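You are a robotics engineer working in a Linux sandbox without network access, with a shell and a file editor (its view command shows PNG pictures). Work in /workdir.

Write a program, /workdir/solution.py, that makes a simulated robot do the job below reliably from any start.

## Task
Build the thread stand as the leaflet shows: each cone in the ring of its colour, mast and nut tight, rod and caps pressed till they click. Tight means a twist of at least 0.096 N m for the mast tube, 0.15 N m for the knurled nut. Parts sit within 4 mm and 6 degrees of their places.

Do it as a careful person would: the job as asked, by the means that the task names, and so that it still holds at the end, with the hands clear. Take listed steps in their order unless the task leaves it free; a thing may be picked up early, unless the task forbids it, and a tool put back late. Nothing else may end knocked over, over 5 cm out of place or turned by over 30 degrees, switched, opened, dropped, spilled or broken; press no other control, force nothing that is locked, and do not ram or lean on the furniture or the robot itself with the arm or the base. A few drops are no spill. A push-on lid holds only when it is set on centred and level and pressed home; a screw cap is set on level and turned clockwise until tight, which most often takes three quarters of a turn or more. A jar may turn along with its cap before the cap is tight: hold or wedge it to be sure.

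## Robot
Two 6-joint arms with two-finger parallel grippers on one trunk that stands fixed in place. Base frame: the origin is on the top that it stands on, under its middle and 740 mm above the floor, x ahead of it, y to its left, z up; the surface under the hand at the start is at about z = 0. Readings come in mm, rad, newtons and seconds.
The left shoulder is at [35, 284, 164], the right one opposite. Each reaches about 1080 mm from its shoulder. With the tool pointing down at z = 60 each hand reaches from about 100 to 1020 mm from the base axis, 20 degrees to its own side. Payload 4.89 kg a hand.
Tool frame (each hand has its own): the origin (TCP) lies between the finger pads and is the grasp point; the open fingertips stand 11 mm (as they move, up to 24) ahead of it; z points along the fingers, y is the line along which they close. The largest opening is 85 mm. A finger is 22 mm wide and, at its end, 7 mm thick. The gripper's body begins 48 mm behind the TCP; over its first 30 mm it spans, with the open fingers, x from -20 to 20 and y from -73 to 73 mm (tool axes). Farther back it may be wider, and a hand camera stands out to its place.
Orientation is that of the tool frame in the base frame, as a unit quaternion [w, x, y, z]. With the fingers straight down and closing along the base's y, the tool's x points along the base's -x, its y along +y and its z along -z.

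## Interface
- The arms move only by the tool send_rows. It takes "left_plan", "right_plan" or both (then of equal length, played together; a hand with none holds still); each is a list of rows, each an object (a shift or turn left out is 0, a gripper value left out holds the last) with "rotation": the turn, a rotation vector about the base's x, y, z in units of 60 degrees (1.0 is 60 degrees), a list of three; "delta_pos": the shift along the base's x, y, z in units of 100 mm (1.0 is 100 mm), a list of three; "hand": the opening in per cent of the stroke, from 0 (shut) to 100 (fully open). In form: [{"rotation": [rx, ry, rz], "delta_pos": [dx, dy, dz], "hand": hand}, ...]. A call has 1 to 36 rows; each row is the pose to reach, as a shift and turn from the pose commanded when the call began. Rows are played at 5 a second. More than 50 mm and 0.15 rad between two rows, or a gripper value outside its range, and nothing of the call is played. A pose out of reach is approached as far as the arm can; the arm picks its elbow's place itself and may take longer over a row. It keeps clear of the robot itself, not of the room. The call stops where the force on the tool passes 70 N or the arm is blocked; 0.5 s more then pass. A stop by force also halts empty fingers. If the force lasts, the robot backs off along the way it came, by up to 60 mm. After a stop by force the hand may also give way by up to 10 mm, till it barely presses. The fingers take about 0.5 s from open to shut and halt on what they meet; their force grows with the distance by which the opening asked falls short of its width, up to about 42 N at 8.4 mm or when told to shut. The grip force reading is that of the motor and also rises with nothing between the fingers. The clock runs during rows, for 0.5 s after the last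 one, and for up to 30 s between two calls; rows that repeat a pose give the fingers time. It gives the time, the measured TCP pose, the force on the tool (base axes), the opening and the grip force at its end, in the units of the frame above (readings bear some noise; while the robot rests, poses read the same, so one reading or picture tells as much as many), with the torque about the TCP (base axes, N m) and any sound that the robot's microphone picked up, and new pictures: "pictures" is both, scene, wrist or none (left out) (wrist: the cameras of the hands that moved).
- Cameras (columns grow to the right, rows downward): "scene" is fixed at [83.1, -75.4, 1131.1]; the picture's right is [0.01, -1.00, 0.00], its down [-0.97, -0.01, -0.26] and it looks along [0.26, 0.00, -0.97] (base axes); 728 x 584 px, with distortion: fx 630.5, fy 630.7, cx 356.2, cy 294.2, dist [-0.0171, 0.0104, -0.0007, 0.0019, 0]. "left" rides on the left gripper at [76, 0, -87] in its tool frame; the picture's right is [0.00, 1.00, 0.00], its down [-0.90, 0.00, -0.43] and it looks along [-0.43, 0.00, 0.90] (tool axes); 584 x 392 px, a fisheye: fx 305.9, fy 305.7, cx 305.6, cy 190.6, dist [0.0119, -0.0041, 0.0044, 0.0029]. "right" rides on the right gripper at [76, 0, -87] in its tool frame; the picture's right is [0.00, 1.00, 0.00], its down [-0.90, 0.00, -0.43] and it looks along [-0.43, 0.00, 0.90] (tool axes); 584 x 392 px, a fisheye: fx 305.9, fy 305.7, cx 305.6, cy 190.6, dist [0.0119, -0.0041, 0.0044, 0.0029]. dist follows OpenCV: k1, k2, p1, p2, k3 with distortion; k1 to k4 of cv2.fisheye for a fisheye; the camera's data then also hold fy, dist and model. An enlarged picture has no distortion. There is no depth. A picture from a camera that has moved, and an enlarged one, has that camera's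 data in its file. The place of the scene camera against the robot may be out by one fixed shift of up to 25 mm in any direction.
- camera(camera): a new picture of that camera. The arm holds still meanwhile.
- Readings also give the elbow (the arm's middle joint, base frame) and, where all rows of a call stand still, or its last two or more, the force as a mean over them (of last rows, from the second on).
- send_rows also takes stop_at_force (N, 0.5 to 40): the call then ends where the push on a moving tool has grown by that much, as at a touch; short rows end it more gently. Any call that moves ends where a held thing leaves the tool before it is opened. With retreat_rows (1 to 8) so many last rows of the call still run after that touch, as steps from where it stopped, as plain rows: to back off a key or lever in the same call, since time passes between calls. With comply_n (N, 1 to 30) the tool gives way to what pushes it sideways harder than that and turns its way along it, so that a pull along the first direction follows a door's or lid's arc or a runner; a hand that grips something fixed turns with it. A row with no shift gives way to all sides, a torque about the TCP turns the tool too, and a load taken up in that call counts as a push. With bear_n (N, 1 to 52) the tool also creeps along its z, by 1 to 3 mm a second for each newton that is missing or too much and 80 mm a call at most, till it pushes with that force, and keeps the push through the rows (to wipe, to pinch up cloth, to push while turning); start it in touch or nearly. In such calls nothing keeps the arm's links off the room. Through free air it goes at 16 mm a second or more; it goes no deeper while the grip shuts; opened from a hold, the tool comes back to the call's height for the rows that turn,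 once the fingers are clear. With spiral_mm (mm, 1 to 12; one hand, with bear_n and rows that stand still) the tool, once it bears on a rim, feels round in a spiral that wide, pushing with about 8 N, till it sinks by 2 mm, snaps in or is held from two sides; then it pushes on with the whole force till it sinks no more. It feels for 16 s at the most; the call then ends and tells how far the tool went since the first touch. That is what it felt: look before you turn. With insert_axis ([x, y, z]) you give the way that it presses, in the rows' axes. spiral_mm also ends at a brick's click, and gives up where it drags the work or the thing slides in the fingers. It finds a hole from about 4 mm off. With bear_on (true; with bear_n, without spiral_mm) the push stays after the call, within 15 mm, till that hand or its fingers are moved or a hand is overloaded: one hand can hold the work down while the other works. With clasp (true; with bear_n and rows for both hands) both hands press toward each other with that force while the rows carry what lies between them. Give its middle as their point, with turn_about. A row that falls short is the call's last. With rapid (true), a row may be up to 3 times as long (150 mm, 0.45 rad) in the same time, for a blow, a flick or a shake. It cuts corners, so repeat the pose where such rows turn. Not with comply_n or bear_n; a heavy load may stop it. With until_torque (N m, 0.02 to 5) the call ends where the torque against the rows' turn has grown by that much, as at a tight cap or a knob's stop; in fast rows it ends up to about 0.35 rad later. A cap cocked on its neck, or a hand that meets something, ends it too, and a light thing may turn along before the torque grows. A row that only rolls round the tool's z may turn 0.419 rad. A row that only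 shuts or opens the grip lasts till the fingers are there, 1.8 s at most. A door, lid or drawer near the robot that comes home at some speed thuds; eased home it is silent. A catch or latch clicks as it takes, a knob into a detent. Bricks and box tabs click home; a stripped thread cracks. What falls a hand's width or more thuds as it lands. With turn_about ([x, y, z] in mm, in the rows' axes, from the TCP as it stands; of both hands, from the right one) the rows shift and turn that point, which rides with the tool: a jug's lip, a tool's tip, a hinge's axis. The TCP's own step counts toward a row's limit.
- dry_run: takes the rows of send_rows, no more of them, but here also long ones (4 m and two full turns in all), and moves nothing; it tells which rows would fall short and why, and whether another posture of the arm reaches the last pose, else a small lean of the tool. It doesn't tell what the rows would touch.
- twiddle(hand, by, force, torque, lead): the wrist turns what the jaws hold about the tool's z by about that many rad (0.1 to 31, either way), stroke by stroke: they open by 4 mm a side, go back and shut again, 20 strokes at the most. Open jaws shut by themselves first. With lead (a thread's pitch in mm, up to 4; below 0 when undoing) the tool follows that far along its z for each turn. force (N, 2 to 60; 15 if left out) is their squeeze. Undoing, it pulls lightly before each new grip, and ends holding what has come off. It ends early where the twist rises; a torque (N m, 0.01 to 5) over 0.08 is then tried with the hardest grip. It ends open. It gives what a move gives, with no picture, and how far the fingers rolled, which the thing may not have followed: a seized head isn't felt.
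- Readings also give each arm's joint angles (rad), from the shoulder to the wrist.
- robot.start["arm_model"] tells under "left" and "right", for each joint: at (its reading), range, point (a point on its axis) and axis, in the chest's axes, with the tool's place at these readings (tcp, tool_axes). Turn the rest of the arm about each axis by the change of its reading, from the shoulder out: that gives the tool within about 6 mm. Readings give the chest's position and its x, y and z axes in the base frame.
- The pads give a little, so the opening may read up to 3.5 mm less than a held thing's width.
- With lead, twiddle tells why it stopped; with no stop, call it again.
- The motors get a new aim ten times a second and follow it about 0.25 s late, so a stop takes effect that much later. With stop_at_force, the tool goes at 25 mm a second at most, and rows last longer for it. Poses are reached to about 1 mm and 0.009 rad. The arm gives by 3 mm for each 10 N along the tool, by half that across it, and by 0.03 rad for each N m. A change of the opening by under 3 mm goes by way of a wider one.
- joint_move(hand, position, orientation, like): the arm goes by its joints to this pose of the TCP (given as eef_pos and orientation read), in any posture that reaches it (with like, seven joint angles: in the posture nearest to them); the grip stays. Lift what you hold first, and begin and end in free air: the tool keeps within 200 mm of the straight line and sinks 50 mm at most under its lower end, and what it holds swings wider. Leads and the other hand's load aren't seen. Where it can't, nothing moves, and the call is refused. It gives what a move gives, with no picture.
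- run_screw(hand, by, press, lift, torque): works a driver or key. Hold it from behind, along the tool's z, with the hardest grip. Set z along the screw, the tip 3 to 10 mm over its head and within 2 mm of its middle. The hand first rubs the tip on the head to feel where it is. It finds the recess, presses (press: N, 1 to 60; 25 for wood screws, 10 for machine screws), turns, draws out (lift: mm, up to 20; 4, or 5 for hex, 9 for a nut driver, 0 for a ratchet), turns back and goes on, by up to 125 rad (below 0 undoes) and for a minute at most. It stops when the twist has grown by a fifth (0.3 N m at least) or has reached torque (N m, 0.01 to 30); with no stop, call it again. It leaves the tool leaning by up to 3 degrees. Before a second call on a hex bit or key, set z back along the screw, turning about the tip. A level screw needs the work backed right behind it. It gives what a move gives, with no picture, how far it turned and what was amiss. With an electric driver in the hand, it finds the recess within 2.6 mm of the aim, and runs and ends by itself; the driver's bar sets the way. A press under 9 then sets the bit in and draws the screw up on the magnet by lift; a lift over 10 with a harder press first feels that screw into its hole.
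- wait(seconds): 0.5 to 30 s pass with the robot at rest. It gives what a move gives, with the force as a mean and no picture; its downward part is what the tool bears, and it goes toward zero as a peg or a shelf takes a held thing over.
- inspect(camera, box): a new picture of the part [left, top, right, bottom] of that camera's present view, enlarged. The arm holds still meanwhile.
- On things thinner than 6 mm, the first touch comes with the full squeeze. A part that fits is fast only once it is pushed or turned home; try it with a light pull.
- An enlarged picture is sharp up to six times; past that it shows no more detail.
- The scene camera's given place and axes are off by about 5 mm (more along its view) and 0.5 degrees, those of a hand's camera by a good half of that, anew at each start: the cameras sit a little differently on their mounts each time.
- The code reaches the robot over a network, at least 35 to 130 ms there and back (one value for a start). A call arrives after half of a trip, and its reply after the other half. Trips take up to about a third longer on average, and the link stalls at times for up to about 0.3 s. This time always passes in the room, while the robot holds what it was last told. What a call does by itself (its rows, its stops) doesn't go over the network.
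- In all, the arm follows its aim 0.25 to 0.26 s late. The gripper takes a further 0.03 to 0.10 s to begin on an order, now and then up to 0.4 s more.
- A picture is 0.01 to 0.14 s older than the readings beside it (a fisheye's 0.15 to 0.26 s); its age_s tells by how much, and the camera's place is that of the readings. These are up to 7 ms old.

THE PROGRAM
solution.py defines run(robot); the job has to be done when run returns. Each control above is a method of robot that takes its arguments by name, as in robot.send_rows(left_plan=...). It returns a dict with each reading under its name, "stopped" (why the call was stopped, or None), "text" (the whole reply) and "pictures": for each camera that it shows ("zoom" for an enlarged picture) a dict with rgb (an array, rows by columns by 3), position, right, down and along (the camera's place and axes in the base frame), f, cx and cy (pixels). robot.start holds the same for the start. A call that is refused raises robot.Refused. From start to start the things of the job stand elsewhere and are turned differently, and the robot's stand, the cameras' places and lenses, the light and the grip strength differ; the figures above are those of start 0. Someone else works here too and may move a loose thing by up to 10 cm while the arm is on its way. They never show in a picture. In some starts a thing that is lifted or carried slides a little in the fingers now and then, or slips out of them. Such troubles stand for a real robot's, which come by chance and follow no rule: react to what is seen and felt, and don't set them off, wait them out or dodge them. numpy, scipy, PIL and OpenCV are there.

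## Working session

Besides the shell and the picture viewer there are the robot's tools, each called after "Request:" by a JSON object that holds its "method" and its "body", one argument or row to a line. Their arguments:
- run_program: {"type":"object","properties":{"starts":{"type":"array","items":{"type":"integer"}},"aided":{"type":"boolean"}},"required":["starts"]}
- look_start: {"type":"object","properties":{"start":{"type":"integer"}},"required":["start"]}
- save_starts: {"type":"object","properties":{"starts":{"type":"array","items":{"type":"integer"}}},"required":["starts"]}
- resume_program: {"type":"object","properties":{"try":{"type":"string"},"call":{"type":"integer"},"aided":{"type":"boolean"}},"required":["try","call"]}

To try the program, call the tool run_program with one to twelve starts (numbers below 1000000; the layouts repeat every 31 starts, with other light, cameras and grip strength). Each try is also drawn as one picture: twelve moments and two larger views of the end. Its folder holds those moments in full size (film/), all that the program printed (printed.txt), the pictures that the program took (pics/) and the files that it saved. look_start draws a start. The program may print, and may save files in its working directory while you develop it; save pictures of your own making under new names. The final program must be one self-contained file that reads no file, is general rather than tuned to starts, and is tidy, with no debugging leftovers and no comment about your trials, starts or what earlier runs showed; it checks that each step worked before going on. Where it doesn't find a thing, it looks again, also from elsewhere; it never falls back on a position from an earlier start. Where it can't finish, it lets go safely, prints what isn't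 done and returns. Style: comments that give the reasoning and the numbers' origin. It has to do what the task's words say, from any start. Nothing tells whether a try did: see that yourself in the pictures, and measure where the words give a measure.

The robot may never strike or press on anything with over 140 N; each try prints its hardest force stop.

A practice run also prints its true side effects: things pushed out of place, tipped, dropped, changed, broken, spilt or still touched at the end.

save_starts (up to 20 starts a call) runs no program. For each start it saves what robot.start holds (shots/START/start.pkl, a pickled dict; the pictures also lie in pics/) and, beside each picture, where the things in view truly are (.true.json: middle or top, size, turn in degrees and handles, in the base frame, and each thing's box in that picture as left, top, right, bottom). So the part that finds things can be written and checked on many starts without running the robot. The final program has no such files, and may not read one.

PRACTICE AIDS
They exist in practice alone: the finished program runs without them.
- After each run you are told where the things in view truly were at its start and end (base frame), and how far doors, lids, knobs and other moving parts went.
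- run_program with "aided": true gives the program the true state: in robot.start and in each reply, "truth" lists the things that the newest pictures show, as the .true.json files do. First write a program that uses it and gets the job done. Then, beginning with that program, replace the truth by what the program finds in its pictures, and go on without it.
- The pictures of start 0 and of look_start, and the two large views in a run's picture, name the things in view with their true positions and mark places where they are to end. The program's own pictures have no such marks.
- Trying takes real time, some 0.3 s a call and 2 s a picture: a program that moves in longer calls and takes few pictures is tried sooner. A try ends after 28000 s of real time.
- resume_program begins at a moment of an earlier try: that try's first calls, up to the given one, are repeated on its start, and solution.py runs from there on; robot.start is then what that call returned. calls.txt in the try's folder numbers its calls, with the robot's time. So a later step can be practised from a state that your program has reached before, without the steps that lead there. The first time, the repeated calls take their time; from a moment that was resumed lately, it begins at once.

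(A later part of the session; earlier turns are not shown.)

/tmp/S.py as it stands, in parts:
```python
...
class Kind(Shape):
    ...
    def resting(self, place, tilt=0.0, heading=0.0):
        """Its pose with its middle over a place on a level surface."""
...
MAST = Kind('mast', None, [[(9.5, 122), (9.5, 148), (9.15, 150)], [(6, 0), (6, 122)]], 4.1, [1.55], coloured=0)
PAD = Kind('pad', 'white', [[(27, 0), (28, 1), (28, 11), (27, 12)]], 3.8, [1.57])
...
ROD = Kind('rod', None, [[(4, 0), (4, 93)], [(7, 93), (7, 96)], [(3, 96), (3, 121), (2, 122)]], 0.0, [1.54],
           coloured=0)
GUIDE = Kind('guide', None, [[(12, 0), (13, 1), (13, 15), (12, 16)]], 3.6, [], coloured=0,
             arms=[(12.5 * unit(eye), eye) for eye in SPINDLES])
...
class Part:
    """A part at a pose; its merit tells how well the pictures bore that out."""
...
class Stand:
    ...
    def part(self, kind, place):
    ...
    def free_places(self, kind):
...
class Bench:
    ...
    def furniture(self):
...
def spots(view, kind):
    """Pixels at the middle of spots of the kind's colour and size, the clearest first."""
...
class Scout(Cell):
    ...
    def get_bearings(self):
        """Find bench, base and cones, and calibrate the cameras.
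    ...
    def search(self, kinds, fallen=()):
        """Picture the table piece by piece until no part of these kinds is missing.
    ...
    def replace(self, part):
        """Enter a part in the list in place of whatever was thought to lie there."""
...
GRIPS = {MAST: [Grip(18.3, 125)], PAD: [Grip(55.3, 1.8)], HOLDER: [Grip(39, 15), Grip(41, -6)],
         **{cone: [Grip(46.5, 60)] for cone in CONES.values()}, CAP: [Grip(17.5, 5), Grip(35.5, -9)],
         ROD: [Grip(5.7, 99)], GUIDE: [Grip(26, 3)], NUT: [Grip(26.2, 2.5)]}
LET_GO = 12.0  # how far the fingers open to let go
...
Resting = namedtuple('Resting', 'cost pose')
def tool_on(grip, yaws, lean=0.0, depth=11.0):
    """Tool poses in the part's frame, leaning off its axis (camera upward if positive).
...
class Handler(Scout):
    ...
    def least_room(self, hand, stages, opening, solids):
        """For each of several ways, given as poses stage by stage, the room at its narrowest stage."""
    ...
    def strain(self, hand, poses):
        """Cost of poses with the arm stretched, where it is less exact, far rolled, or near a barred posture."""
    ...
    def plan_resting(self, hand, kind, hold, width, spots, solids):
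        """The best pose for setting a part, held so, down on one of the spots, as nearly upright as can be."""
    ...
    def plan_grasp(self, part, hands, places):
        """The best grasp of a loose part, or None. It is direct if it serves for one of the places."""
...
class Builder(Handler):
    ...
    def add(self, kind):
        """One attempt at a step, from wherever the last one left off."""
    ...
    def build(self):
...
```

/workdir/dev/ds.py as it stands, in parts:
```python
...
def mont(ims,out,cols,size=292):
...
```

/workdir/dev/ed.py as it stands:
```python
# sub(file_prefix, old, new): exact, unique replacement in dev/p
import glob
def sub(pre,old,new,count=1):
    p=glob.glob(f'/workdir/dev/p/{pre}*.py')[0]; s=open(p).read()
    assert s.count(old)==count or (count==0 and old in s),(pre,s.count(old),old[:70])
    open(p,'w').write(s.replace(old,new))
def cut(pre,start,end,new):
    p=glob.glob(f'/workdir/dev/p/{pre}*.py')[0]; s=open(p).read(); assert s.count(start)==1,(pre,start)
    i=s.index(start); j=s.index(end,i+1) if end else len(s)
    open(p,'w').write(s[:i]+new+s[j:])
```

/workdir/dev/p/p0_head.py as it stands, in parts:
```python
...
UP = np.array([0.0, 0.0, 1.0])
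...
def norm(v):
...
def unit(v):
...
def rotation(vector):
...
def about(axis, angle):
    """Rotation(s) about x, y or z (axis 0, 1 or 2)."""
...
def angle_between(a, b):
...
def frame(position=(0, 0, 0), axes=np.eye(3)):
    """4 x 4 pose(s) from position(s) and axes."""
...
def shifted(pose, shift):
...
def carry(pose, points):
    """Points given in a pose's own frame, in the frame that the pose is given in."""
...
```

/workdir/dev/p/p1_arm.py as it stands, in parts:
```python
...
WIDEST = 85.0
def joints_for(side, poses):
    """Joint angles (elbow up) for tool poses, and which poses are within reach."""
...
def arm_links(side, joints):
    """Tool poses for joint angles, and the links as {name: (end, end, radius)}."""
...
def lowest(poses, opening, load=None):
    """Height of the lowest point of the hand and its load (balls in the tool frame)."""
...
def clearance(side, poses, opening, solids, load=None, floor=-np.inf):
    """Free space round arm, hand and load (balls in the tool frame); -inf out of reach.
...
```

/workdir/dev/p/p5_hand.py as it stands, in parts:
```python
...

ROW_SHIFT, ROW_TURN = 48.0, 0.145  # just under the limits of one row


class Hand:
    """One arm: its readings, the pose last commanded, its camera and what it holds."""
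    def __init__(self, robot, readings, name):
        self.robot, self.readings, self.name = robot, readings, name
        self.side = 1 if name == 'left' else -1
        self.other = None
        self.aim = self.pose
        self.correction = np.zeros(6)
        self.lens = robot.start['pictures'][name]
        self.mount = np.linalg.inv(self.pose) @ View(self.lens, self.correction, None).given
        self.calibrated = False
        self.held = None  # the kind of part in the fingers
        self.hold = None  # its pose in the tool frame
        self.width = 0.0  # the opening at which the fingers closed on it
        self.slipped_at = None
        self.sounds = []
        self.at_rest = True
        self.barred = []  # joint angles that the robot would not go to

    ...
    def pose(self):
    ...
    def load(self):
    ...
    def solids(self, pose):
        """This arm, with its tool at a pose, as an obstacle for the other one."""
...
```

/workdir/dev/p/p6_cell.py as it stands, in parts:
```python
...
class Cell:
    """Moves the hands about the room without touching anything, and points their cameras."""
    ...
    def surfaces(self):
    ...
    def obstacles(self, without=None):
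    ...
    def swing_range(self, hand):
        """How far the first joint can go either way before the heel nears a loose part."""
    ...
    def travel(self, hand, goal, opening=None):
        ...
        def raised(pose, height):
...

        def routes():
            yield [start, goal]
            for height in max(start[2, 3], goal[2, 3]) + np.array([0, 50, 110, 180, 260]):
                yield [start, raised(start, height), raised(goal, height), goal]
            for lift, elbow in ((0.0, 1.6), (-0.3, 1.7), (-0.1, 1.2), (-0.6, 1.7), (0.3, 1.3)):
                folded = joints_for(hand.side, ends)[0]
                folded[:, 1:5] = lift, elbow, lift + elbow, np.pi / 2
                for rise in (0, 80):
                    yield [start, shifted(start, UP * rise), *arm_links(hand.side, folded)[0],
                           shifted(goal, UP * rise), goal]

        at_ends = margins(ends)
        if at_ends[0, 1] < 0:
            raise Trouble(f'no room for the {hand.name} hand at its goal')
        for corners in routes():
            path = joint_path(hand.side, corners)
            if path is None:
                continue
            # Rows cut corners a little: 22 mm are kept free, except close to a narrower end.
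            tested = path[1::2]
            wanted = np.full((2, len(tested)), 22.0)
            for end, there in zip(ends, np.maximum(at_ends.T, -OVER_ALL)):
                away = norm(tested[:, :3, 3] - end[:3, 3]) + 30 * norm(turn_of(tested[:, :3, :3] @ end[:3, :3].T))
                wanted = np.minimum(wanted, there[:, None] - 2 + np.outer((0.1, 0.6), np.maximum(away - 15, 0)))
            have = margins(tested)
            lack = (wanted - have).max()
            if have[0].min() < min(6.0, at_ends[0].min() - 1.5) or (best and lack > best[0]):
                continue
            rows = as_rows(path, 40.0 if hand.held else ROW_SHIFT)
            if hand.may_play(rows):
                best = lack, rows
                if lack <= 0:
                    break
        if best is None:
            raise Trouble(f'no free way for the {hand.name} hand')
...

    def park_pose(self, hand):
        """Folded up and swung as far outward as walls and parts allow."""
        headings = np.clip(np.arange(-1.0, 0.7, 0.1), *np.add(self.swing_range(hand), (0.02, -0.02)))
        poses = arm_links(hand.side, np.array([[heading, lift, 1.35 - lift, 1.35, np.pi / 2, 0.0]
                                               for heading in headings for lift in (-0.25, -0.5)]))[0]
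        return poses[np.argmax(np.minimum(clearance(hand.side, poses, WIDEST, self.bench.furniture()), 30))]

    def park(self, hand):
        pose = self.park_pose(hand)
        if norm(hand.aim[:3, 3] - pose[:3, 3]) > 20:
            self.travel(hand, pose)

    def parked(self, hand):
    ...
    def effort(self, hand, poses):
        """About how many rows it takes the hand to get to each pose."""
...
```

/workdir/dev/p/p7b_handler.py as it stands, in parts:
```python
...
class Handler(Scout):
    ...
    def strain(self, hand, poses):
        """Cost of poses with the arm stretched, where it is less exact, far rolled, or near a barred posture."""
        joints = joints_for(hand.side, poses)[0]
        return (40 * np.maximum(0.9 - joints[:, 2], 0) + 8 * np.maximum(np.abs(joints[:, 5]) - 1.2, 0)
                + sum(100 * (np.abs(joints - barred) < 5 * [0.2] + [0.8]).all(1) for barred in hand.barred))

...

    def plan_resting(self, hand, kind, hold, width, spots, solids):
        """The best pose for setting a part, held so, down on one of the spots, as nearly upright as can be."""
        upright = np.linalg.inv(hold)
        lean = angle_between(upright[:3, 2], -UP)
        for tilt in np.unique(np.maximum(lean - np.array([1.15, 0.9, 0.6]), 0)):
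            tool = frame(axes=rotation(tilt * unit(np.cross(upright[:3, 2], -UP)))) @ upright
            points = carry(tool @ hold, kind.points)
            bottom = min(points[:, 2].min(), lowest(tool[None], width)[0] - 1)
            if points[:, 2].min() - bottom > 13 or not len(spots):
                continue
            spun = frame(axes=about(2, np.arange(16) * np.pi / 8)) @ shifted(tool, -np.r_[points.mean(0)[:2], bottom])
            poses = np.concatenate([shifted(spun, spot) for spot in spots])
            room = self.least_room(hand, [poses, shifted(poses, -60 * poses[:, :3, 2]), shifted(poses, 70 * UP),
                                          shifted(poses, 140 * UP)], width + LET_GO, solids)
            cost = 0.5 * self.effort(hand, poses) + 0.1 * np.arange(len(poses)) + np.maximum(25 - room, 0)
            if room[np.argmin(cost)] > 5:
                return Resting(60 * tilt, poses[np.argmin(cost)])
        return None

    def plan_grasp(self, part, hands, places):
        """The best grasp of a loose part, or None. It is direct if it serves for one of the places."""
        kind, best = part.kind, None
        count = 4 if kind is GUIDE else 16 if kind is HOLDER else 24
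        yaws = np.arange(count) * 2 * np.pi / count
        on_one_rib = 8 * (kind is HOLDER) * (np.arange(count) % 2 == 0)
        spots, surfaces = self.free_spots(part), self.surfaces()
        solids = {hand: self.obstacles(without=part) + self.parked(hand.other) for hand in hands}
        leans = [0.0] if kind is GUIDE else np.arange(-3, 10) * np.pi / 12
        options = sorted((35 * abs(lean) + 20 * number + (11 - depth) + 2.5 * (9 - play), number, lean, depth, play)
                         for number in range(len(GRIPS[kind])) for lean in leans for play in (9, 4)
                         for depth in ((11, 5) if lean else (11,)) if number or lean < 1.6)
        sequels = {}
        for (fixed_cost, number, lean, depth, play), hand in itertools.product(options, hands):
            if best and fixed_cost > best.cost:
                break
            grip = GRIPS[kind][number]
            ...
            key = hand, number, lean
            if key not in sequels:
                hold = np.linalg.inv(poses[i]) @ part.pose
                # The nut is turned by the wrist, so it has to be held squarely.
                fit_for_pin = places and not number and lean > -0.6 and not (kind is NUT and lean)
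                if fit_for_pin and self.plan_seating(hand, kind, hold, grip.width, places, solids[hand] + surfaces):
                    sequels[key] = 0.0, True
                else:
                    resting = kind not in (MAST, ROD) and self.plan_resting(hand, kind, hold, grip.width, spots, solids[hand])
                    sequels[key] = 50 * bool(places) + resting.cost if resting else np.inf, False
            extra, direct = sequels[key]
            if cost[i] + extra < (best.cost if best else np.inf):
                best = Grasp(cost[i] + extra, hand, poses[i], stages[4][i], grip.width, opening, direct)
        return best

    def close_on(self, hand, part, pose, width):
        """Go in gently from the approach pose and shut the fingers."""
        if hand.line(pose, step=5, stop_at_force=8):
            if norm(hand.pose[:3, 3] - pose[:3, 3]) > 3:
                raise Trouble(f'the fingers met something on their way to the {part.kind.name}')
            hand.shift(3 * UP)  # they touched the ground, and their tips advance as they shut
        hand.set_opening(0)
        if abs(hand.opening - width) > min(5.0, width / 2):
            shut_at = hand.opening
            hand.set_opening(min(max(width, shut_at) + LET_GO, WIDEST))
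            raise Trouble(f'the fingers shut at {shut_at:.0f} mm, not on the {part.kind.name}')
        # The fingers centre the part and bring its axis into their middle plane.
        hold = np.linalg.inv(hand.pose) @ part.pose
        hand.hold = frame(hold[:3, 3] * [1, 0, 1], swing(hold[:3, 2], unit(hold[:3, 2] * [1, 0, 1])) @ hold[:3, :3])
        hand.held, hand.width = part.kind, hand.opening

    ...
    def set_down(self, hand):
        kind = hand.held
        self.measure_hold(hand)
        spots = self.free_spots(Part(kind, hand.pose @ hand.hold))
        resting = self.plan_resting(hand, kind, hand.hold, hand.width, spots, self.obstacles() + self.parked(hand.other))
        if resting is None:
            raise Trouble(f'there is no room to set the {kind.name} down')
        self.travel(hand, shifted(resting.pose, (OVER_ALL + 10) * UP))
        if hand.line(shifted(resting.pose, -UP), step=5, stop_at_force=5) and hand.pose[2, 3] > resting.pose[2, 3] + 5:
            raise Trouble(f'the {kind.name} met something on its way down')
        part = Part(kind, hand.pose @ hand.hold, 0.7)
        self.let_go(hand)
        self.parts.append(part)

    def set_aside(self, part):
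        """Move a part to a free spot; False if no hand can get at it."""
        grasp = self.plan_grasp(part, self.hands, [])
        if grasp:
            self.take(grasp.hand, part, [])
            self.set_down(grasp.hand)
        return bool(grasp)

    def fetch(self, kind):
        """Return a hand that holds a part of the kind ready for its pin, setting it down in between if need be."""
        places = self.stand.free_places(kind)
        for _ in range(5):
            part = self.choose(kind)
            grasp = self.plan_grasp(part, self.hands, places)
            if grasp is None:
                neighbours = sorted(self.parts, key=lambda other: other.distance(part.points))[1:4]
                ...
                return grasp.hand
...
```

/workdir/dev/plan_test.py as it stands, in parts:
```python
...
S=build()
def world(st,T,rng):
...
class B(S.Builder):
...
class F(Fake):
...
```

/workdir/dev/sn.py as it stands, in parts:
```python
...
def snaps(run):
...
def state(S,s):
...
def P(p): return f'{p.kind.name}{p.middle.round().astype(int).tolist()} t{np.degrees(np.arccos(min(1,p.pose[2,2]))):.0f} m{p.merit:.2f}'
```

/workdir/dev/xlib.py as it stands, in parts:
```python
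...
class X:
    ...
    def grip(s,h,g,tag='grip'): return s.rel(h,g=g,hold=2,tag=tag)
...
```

```bash
cd /workdir && python3 - <<'EOF'
import sys; sys.path.insert(0,'dev')
from ed import *
cut('p6',"    def park_pose(self","    def park(self",'''    def park_pose(self, hand):
        """Folded up and swung as far towards its berth as walls and parts allow."""
        headings = np.clip(np.arange(0.9, hand.berth - 0.05, -0.1), *np.add(self.swing_range(hand), (0.03, -0.03)))
        poses = arm_links(hand.side, np.array([[heading, lift, 1.35 - lift, 1.35, np.pi / 2, 0.0]
                                               for heading in headings for lift in (-0.25, -0.5)]))[0]
        room = np.minimum(clearance(hand.side, poses, WIDEST, self.bench.furniture()), 25).reshape(-1, 2)
        first = np.argmax(room.max(1))
        last = first + np.argmax(np.r_[room[first + 1:].max(1) < 25, True])
        return poses[2 * last + np.argmax(room[last])]

''')
sub('p5',"""        self.barred = []""","""        self.berth = BERTHS[0]
        self.barred = []""")
sub('p5',"""# just under the limits of one row
""","""# just under the limits of one row
# First joint's angle of an arm that waits: usually outward; else its shoulder may cover a part.
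BERTHS = -1.0, -2.7, 0.0, 0.9
""")
cut('p7b',"    def plan_resting(self","    def plan_grasp(self",'''    def plan_resting(self, hand, kind, hold, width, spots, solids):
        """The best pose for setting a part, held so, down on one of the spots.

        It should stand, or lean so little that it rocks upright; failing that it is laid flat.
        """
        upright = np.linalg.inv(hold)
        lean = angle_between(upright[:3, 2], -UP)
        tilts = np.unique(np.maximum(lean - np.array([1.15, 0.9, 0.6]), 0))
        tilts = [] if kind in (MAST, ROD) else [tilt for tilt in tilts if tilt < 0.45 or kind.height < 50]
        for tilt in tilts + [min(lean, np.pi / 2)] * int(lean > 0.7):
            tool = frame(axes=rotation(tilt * unit(np.cross(upright[:3, 2], -UP)))) @ upright
            points = carry(tool @ hold, kind.points)
            bottom = min(points[:, 2].min(), lowest(tool[None], width)[0] - 1)
            if points[:, 2].min() - bottom > 13 or not len(spots):
                continue
            spun = frame(axes=about(2, np.arange(16) * np.pi / 8)) @ shifted(tool, -np.r_[points.mean(0)[:2], bottom])
            poses = np.concatenate([shifted(spun, spot) for spot in spots])
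            room = self.least_room(hand, [poses, shifted(poses, -60 * poses[:, :3, 2]), shifted(poses, 70 * UP),
                                          shifted(poses, 140 * UP)], width + LET_GO, solids)
            cost = (0.5 * self.effort(hand, poses) + self.strain(hand, poses) + 0.1 * np.arange(len(poses))
                    + np.where(room > 5, np.maximum(25 - room, 0), np.inf))
            if cost.min() < np.inf:
                return Resting(60 * tilt, poses[np.argmin(cost)])
        return None

''')
sub('p7b',"leans = [0.0] if kind is GUIDE else np.arange(-3, 10) * np.pi / 12","leans = (np.arange(-3, 4) if kind is GUIDE else np.r_[-6, -3:10]) * np.pi / 12")
sub('p7b',"resting = kind not in (MAST, ROD) and self.plan_resting(","resting = self.plan_resting(")
sub('p7b',"""    def close_on(self""",'''    def any_grasp(self, part, places):
        """The best grasp by either hand, if need be with the other arm waiting at an unusual berth."""
        near, far = sorted(self.hands, key=lambda hand: -hand.side * part.middle[1])
        far.berth = BERTHS[0]
        for near.berth in BERTHS:
            grasp = self.plan_grasp(part, [far] if near.berth != far.berth else self.hands, places)
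            if grasp:
                return grasp
        near.berth = BERTHS[0]
        return None

    def close_on(self''')
sub('p7b',"self.plan_grasp(part, self.hands, [])","self.any_grasp(part, [])")
sub('p7b',"grasp = self.plan_grasp(part, self.hands, places)","grasp = self.any_grasp(part, places)")
EOF
cat > /tmp/a.py <<'EOF'
import sys,re; sys.path.insert(0,'/workdir/dev')
from plan_test import *
import sn
s=[s for s in sn.snaps('019_37') if s['n']>140][0]; b,_=sn.state(S,s)
b.parts=[p for p in b.parts if S.norm(p.middle[:2]-(137,397))>30]; p=S.Part(S.PAD,S.PAD.resting(np.array([137,397,0.]))); b.parts.append(p)
g=b.any_grasp(p,b.stand.free_places(S.PAD)); print('pad at pedestal',g and (g.hand.name,g.cost,g.direct,b.left.berth))
tr=S.Cell.travel
def travel(s,hand,goal,*a):
    try: return tr(s,hand,goal,*a)
    except S.Trouble as e:
        E=np.array([hand.aim,goal]); ot=hand.other.solids(hand.other.pose)
        print(e,traceback.extract_stack()[-2].name,hand.held and hand.held.name,E[:,:3,3].round().tolist(),S.joints_for(hand.side,E)[0].round(2).tolist(),'room',s.room(hand,E,hand.opening,s.obstacles()+s.surfaces(),hand.load),'other',s.room(hand,E,hand.opening,ot),np.round(s.swing_range(hand),2),file=sys.stderr)
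        if s.setbacks>0: raise SystemExit
        raise
S.Cell.travel=travel
for st in map(int,sys.argv[1:]):
    r=F(S,st); b=B(r); b.W=world(st,r.start['truth'],np.random.default_rng(st))
    S.find_bench=lambda v:b.W[0]; S.fit_base=lambda v,p,*a,**k:(p,1); S.ring_colours=lambda *a:S.COLOURS
    with contextlib.redirect_stdout(io.StringIO()):
        try:
            if st in (26,30): b.get_bearings(); b.search(set(S.ORDER))
            else: b.build()
        except (S.Trouble,SystemExit) as e: pass
    print(st,b.done,'unseen',[sn.P(p) for p in b.W[2] if p not in b.parts],[ (sn.P(p),p.pose[:3,2]) for p in b.W[2] if p.pose[2,2]<.5],flush=True)
EOF
export OMP_NUM_THREADS=1 OPENBLAS_NUM_THREADS=1; python3 /tmp/a.py 26 30 7 10 > /tmp/o1 2>&1 &  python3 /tmp/a.py 4 28 9 > /tmp/o2 2>&1; wait; cat /tmp/o1 /tmp/o2 | cut -c1-290 | uniq | head -30; grep -B3 "no free way" runs/019_start44/out.txt | cut -c1-130
```

```text
no free way for the right hand look_at None [[18.0, -21.0, 421.0], [314.0, 284.0, 430.0]] [[1.45, -0.36, 1.76, 1.64, 1.75, -2.5], [1.04, 0.71, 0.39, 1.14, 1.56, -0.27]] room [40. 40.] other [40. 40.] [-2.54  5.44]
pad at pedestal None
26 0 unseen ['holder[556, -278, 19] t0 m1.00'] []
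30 0 unseen ['holder[629, -117, 19] t0 m1.00'] []
7 20 unseen [] []
10 10 unseen ['teal cone[273, 325, 23] t95 m1.00'] [('teal cone[273, 325, 23] t95 m1.00', array([ 0.92,  0.39, -0.08]))]
no free way for the left hand line_up nut [[457.0, 340.0, 71.0], [360.0, -198.0, 310.0]] [[-0.14, 0.01, 2.34, 2.35, 1.57, -1.05], [0.92, 0.44, 1.12, 1.56, 1.57, -1.08]] room [ 5.42 36.12] other [40. 40.] [-4.13  3.85]
pad at pedestal None
4 20 unseen [] []
no free way for the right hand line_up pad [[113.0, 245.0, 69.0], [241.0, 179.0, 210.0]] [[1.28, 0.49, 1.81, 2.56, 1.55, -0.08], [1.06, 0.22, 1.77, 2.25, 1.57, 0.01]] room [40. 21.] other [16.   39.76] [-2.71  5.27]
no free way for the right hand take None [[245.0, 378.0, 160.0], [204.0, 443.0, 135.0]] [[1.1, 0.67, 1.27, 2.25, 1.3, 1.37], [1.25, 1.07, 0.48, 1.55, 1.57, -1.33]] room [40.   37.88] other [29.   10.45] [-2.89  5.09]
no free way for the right hand take None [[229.0, 388.0, 168.0], [204.0, 443.0, 135.0]] [[1.16, 0.68, 1.23, 2.23, 1.43, 1.18], [1.25, 1.07, 0.48, 1.55, 1.57, -1.33]] room [40.   37.88] other [26.21 10.45] [-2.83  5.15]
28 3 unseen [] []
9 20 unseen [] []
[460 869s] plan_grasp cap left c23 lean31 open38 direct=True 
[462 874s] take_in cap[114, -283, 9] t1 m0.91 
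[462 874s] plan_grasp cap left c22 lean30 open38 direct=True 
setback: no free way for the left hand
[462 874s] plan_grasp cap left c24 lean30 open38 direct=True 
[464 883s] take_in cap[115, -284, 9] t1 m0.90 
[464 883s] plan_grasp cap left c28 lean31 open38 direct=True 
setback: no free way for the left hand
```

```bash
cd /workdir && python3 - <<'EOF'
import sys; sys.path.insert(0,'dev')
from ed import *
cut('p6',"        def routes():","        at_ends = ",'''        def routes():
            yield [start, goal]
            for height in max(start[2, 3], goal[2, 3]) + np.array([0, 50, 110, 180, 260]):
                yield [start, raised(start, height), raised(goal, height), goal]
            joints = joints_for(hand.side, ends)[0]
            for tipped in (0.12, 0.25):  # a stretched arm cannot rise straight, but can tip back
                yield [start, *arm_links(hand.side, joints - [0, tipped, 0, 0, 0, 0])[0], goal]
            for lift, elbow in ((0.0, 1.6), (-0.3, 1.7), (-0.1, 1.2), (-0.6, 1.7), (0.3, 1.3)):
                joints[:, 1:5] = lift, elbow, lift + elbow, np.pi / 2
                for rise in (0, 80):
                    yield [start, shifted(start, UP * rise), *arm_links(hand.side, joints)[0],
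                           shifted(goal, UP * rise), goal]
            for _ in range(0 if best else 40):
                steps = self.random.uniform((-40, -40, 0), (40, 40, 90), (2, 3))
                via = self.random.uniform((0, -0.3, 1.2, 1.2, 1.3, -1), (1, 0.4, 1.8, 1.9, 1.8, 1), (1, 6))
                yield [start, shifted(start, steps[0]), *arm_links(hand.side, via)[0], shifted(goal, steps[1]), goal]

''')
sub('p6',"min(6.0, at_ends[0].min() - 1.5)","min(6.0, at_ends[0].min() - 1.5, at_ends[0].min() / 2)")
sub('p7b',"""        return (40 * np.maximum(0.9 - joints[:, 2], 0) + 8 * np.maximum(np.abs(joints[:, 5]) - 1.2, 0)
""","""        return (np.maximum([0.9 - joints[:, 2], joints[:, 0] - 0.9, np.abs(joints[:, 5]) - 1.2], 0).T @ [40, 40, 8]
""")
sub('p7b',"with the arm stretched, where it is less exact, far rolled, or near a barred posture.","with the arm stretched, swung towards the other, far rolled, or near a barred posture.")
EOF
cat > /tmp/a.py <<'EOF'
import sys,re; sys.path.insert(0,'/workdir/dev')
from plan_test import *
import sn
ims=[]
for st,xy in ((26,(556,-278)),(30,(629,-117))):
    T=json.load(open(f'shots/{st}/pics/000_scene.true.json'))['things']; t=[t for t in T if S.norm(np.subtract(t['centre'][:2],xy))<3][0]
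    bx=[v for k,v in t.items() if 'box' in k][0]; im=cv2.imread(f'shots/{st}/pics/000_scene.png')[...,::-1].copy(); c=np.array(bx).reshape(2,2).mean(0).astype(int); cv2.rectangle(im,tuple(int(v) for v in bx[:2]),tuple(int(v) for v in bx[2:]),(255,0,255),1)
    ims.append(cv2.resize(im[max(c[1]-80,0):c[1]+80,max(c[0]-130,0):c[0]+70],None,fx=2,fy=2))
mont(ims,'v/a.png',2,400)
def why(b,p,hand):
    k=p.kind;grip=S.GRIPS[k][0]; o=[]
    for lean in np.radians([-90,0,30,45,60,75,90]):
        P=p.pose@S.tool_on(grip,np.arange(24)*np.pi/12,lean,5); P=P[(P[:,2,2]<-.55)&(abs(P[:,2,1])<.3)]
        if len(P):
            R=np.array([b.room(hand,P,grip.width+10,s) for s in ([],b.obstacles(without=p),b.parked(hand.other),b.surfaces())]); o.append(f'{np.degrees(lean):.0f}:{R[:,np.argmax(R[:3].min(0))].round().tolist()}')
    print(hand.name,hand.other.berth,round(S.joints_for(hand.other.side,b.park_pose(hand.other)[None])[0][0,0],1),' '.join(o).replace('.0','').replace(', ',',').replace('[-inf,-inf,-inf,-inf]','x'))
s=[s for s in sn.snaps('019_37') if s['n']>140][0]; b,_=sn.state(S,s)
b.parts=[p for p in b.parts if S.norm(p.middle[:2]-(137,397))>30]; p=S.Part(S.PAD,S.PAD.resting(np.array([137,397,0.]))); b.parts.append(p)
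why(b,p,b.left)
for b.left.berth in S.BERTHS: why(b,p,b.right)
r=F(S,10); b=B(r); b.bench,b.stand,b.parts=world(10,r.start['truth'],np.random.default_rng(10)); b.parts=[p for p in b.parts if 'cone' in p.kind.name]
p=[p for p in b.parts if p.kind.name=='teal cone'][0]; why(b,p,b.left); why(b,p,b.right); print([sn.P(p) for p in b.parts])
EOF
export OMP_NUM_THREADS=1 OPENBLAS_NUM_THREADS=1; rm v/a.png; python3 /tmp/a.py | cut -c1-250
```

```text
left -1.0 -1.0 0:x 30:x 45:[-7,-7,-7,-7]
right -1.0 -1.0 0:[40,40,-115,4] 30:[40,40,-78,4] 45:[40,-27,-67,4]
right -2.7 -1.1 0:[40,40,-119,4] 30:[40,26,-78,4] 45:[40,-27,-78,4]
right 0.0 0.0 0:[40,40,-55,4] 30:[40,26,-32,4] 45:[40,2,-6,4]
right 0.9 0.9 0:[40,40,-52,4] 30:[40,29,-27,4] 45:[40,8,-9,4]
left -1.0 -1.0 -90:[34,-9,34,17] 45:[40,-30,40,2] 60:[40,-23,40,4] 75:[40,-24,40,6] 90:[40,-15,40,8]
right -1.0 -0.4 -90:[40,-9,8,17] 45:x 60:[40,-23,40,4] 75:[40,-16,10,15] 90:[40,-9,16,17]
['purple cone[380, 25, 58] t0 m1.00', 'yellow cone[325, 351, 50] t0 m1.00', 'teal cone[273, 325, 23] t95 m1.00', 'red cone[121, 41, 23] t95 m1.00']
```

View /workdir/v/a.png

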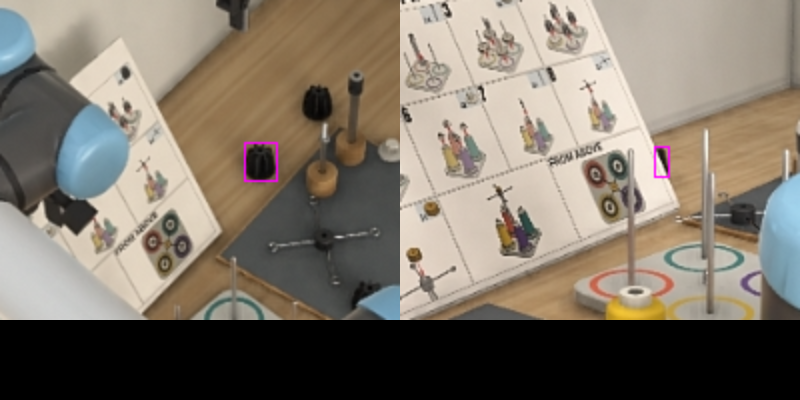

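```bash
cd /workdir && wc -l dev/p/* && cat dev/build.sh
```

```text
   103 dev/p/p0_head.py
   207 dev/p/p1_arm.py
   199 dev/p/p2a_shapes.py
    50 dev/p/p2b_bench.py
    79 dev/p/p3a_view.py
   134 dev/p/p3b_fit.py
   183 dev/p/p4_find.py
   200 dev/p/p5_hand.py
   187 dev/p/p6_cell.py
   191 dev/p/p7a_scout.py
   240 dev/p/p7b_handler.py
   277 dev/p/p8_builder.py
   120 dev/p/p9_dev.py
  2170 total
#!/bin/bash
# usage: dev/build.sh [final]
cd /workdir
if [ "$1" = final ]; then cat dev/p/p[0-8]*.py > solution.py; else cat dev/p/p[0-9]*.py > solution.py; fi
cat dev/p/p[0-8]*.py > /tmp/lint_me.py; python3 dev/lint.py /tmp/lint_me.py | grep -v 'self in top'
```

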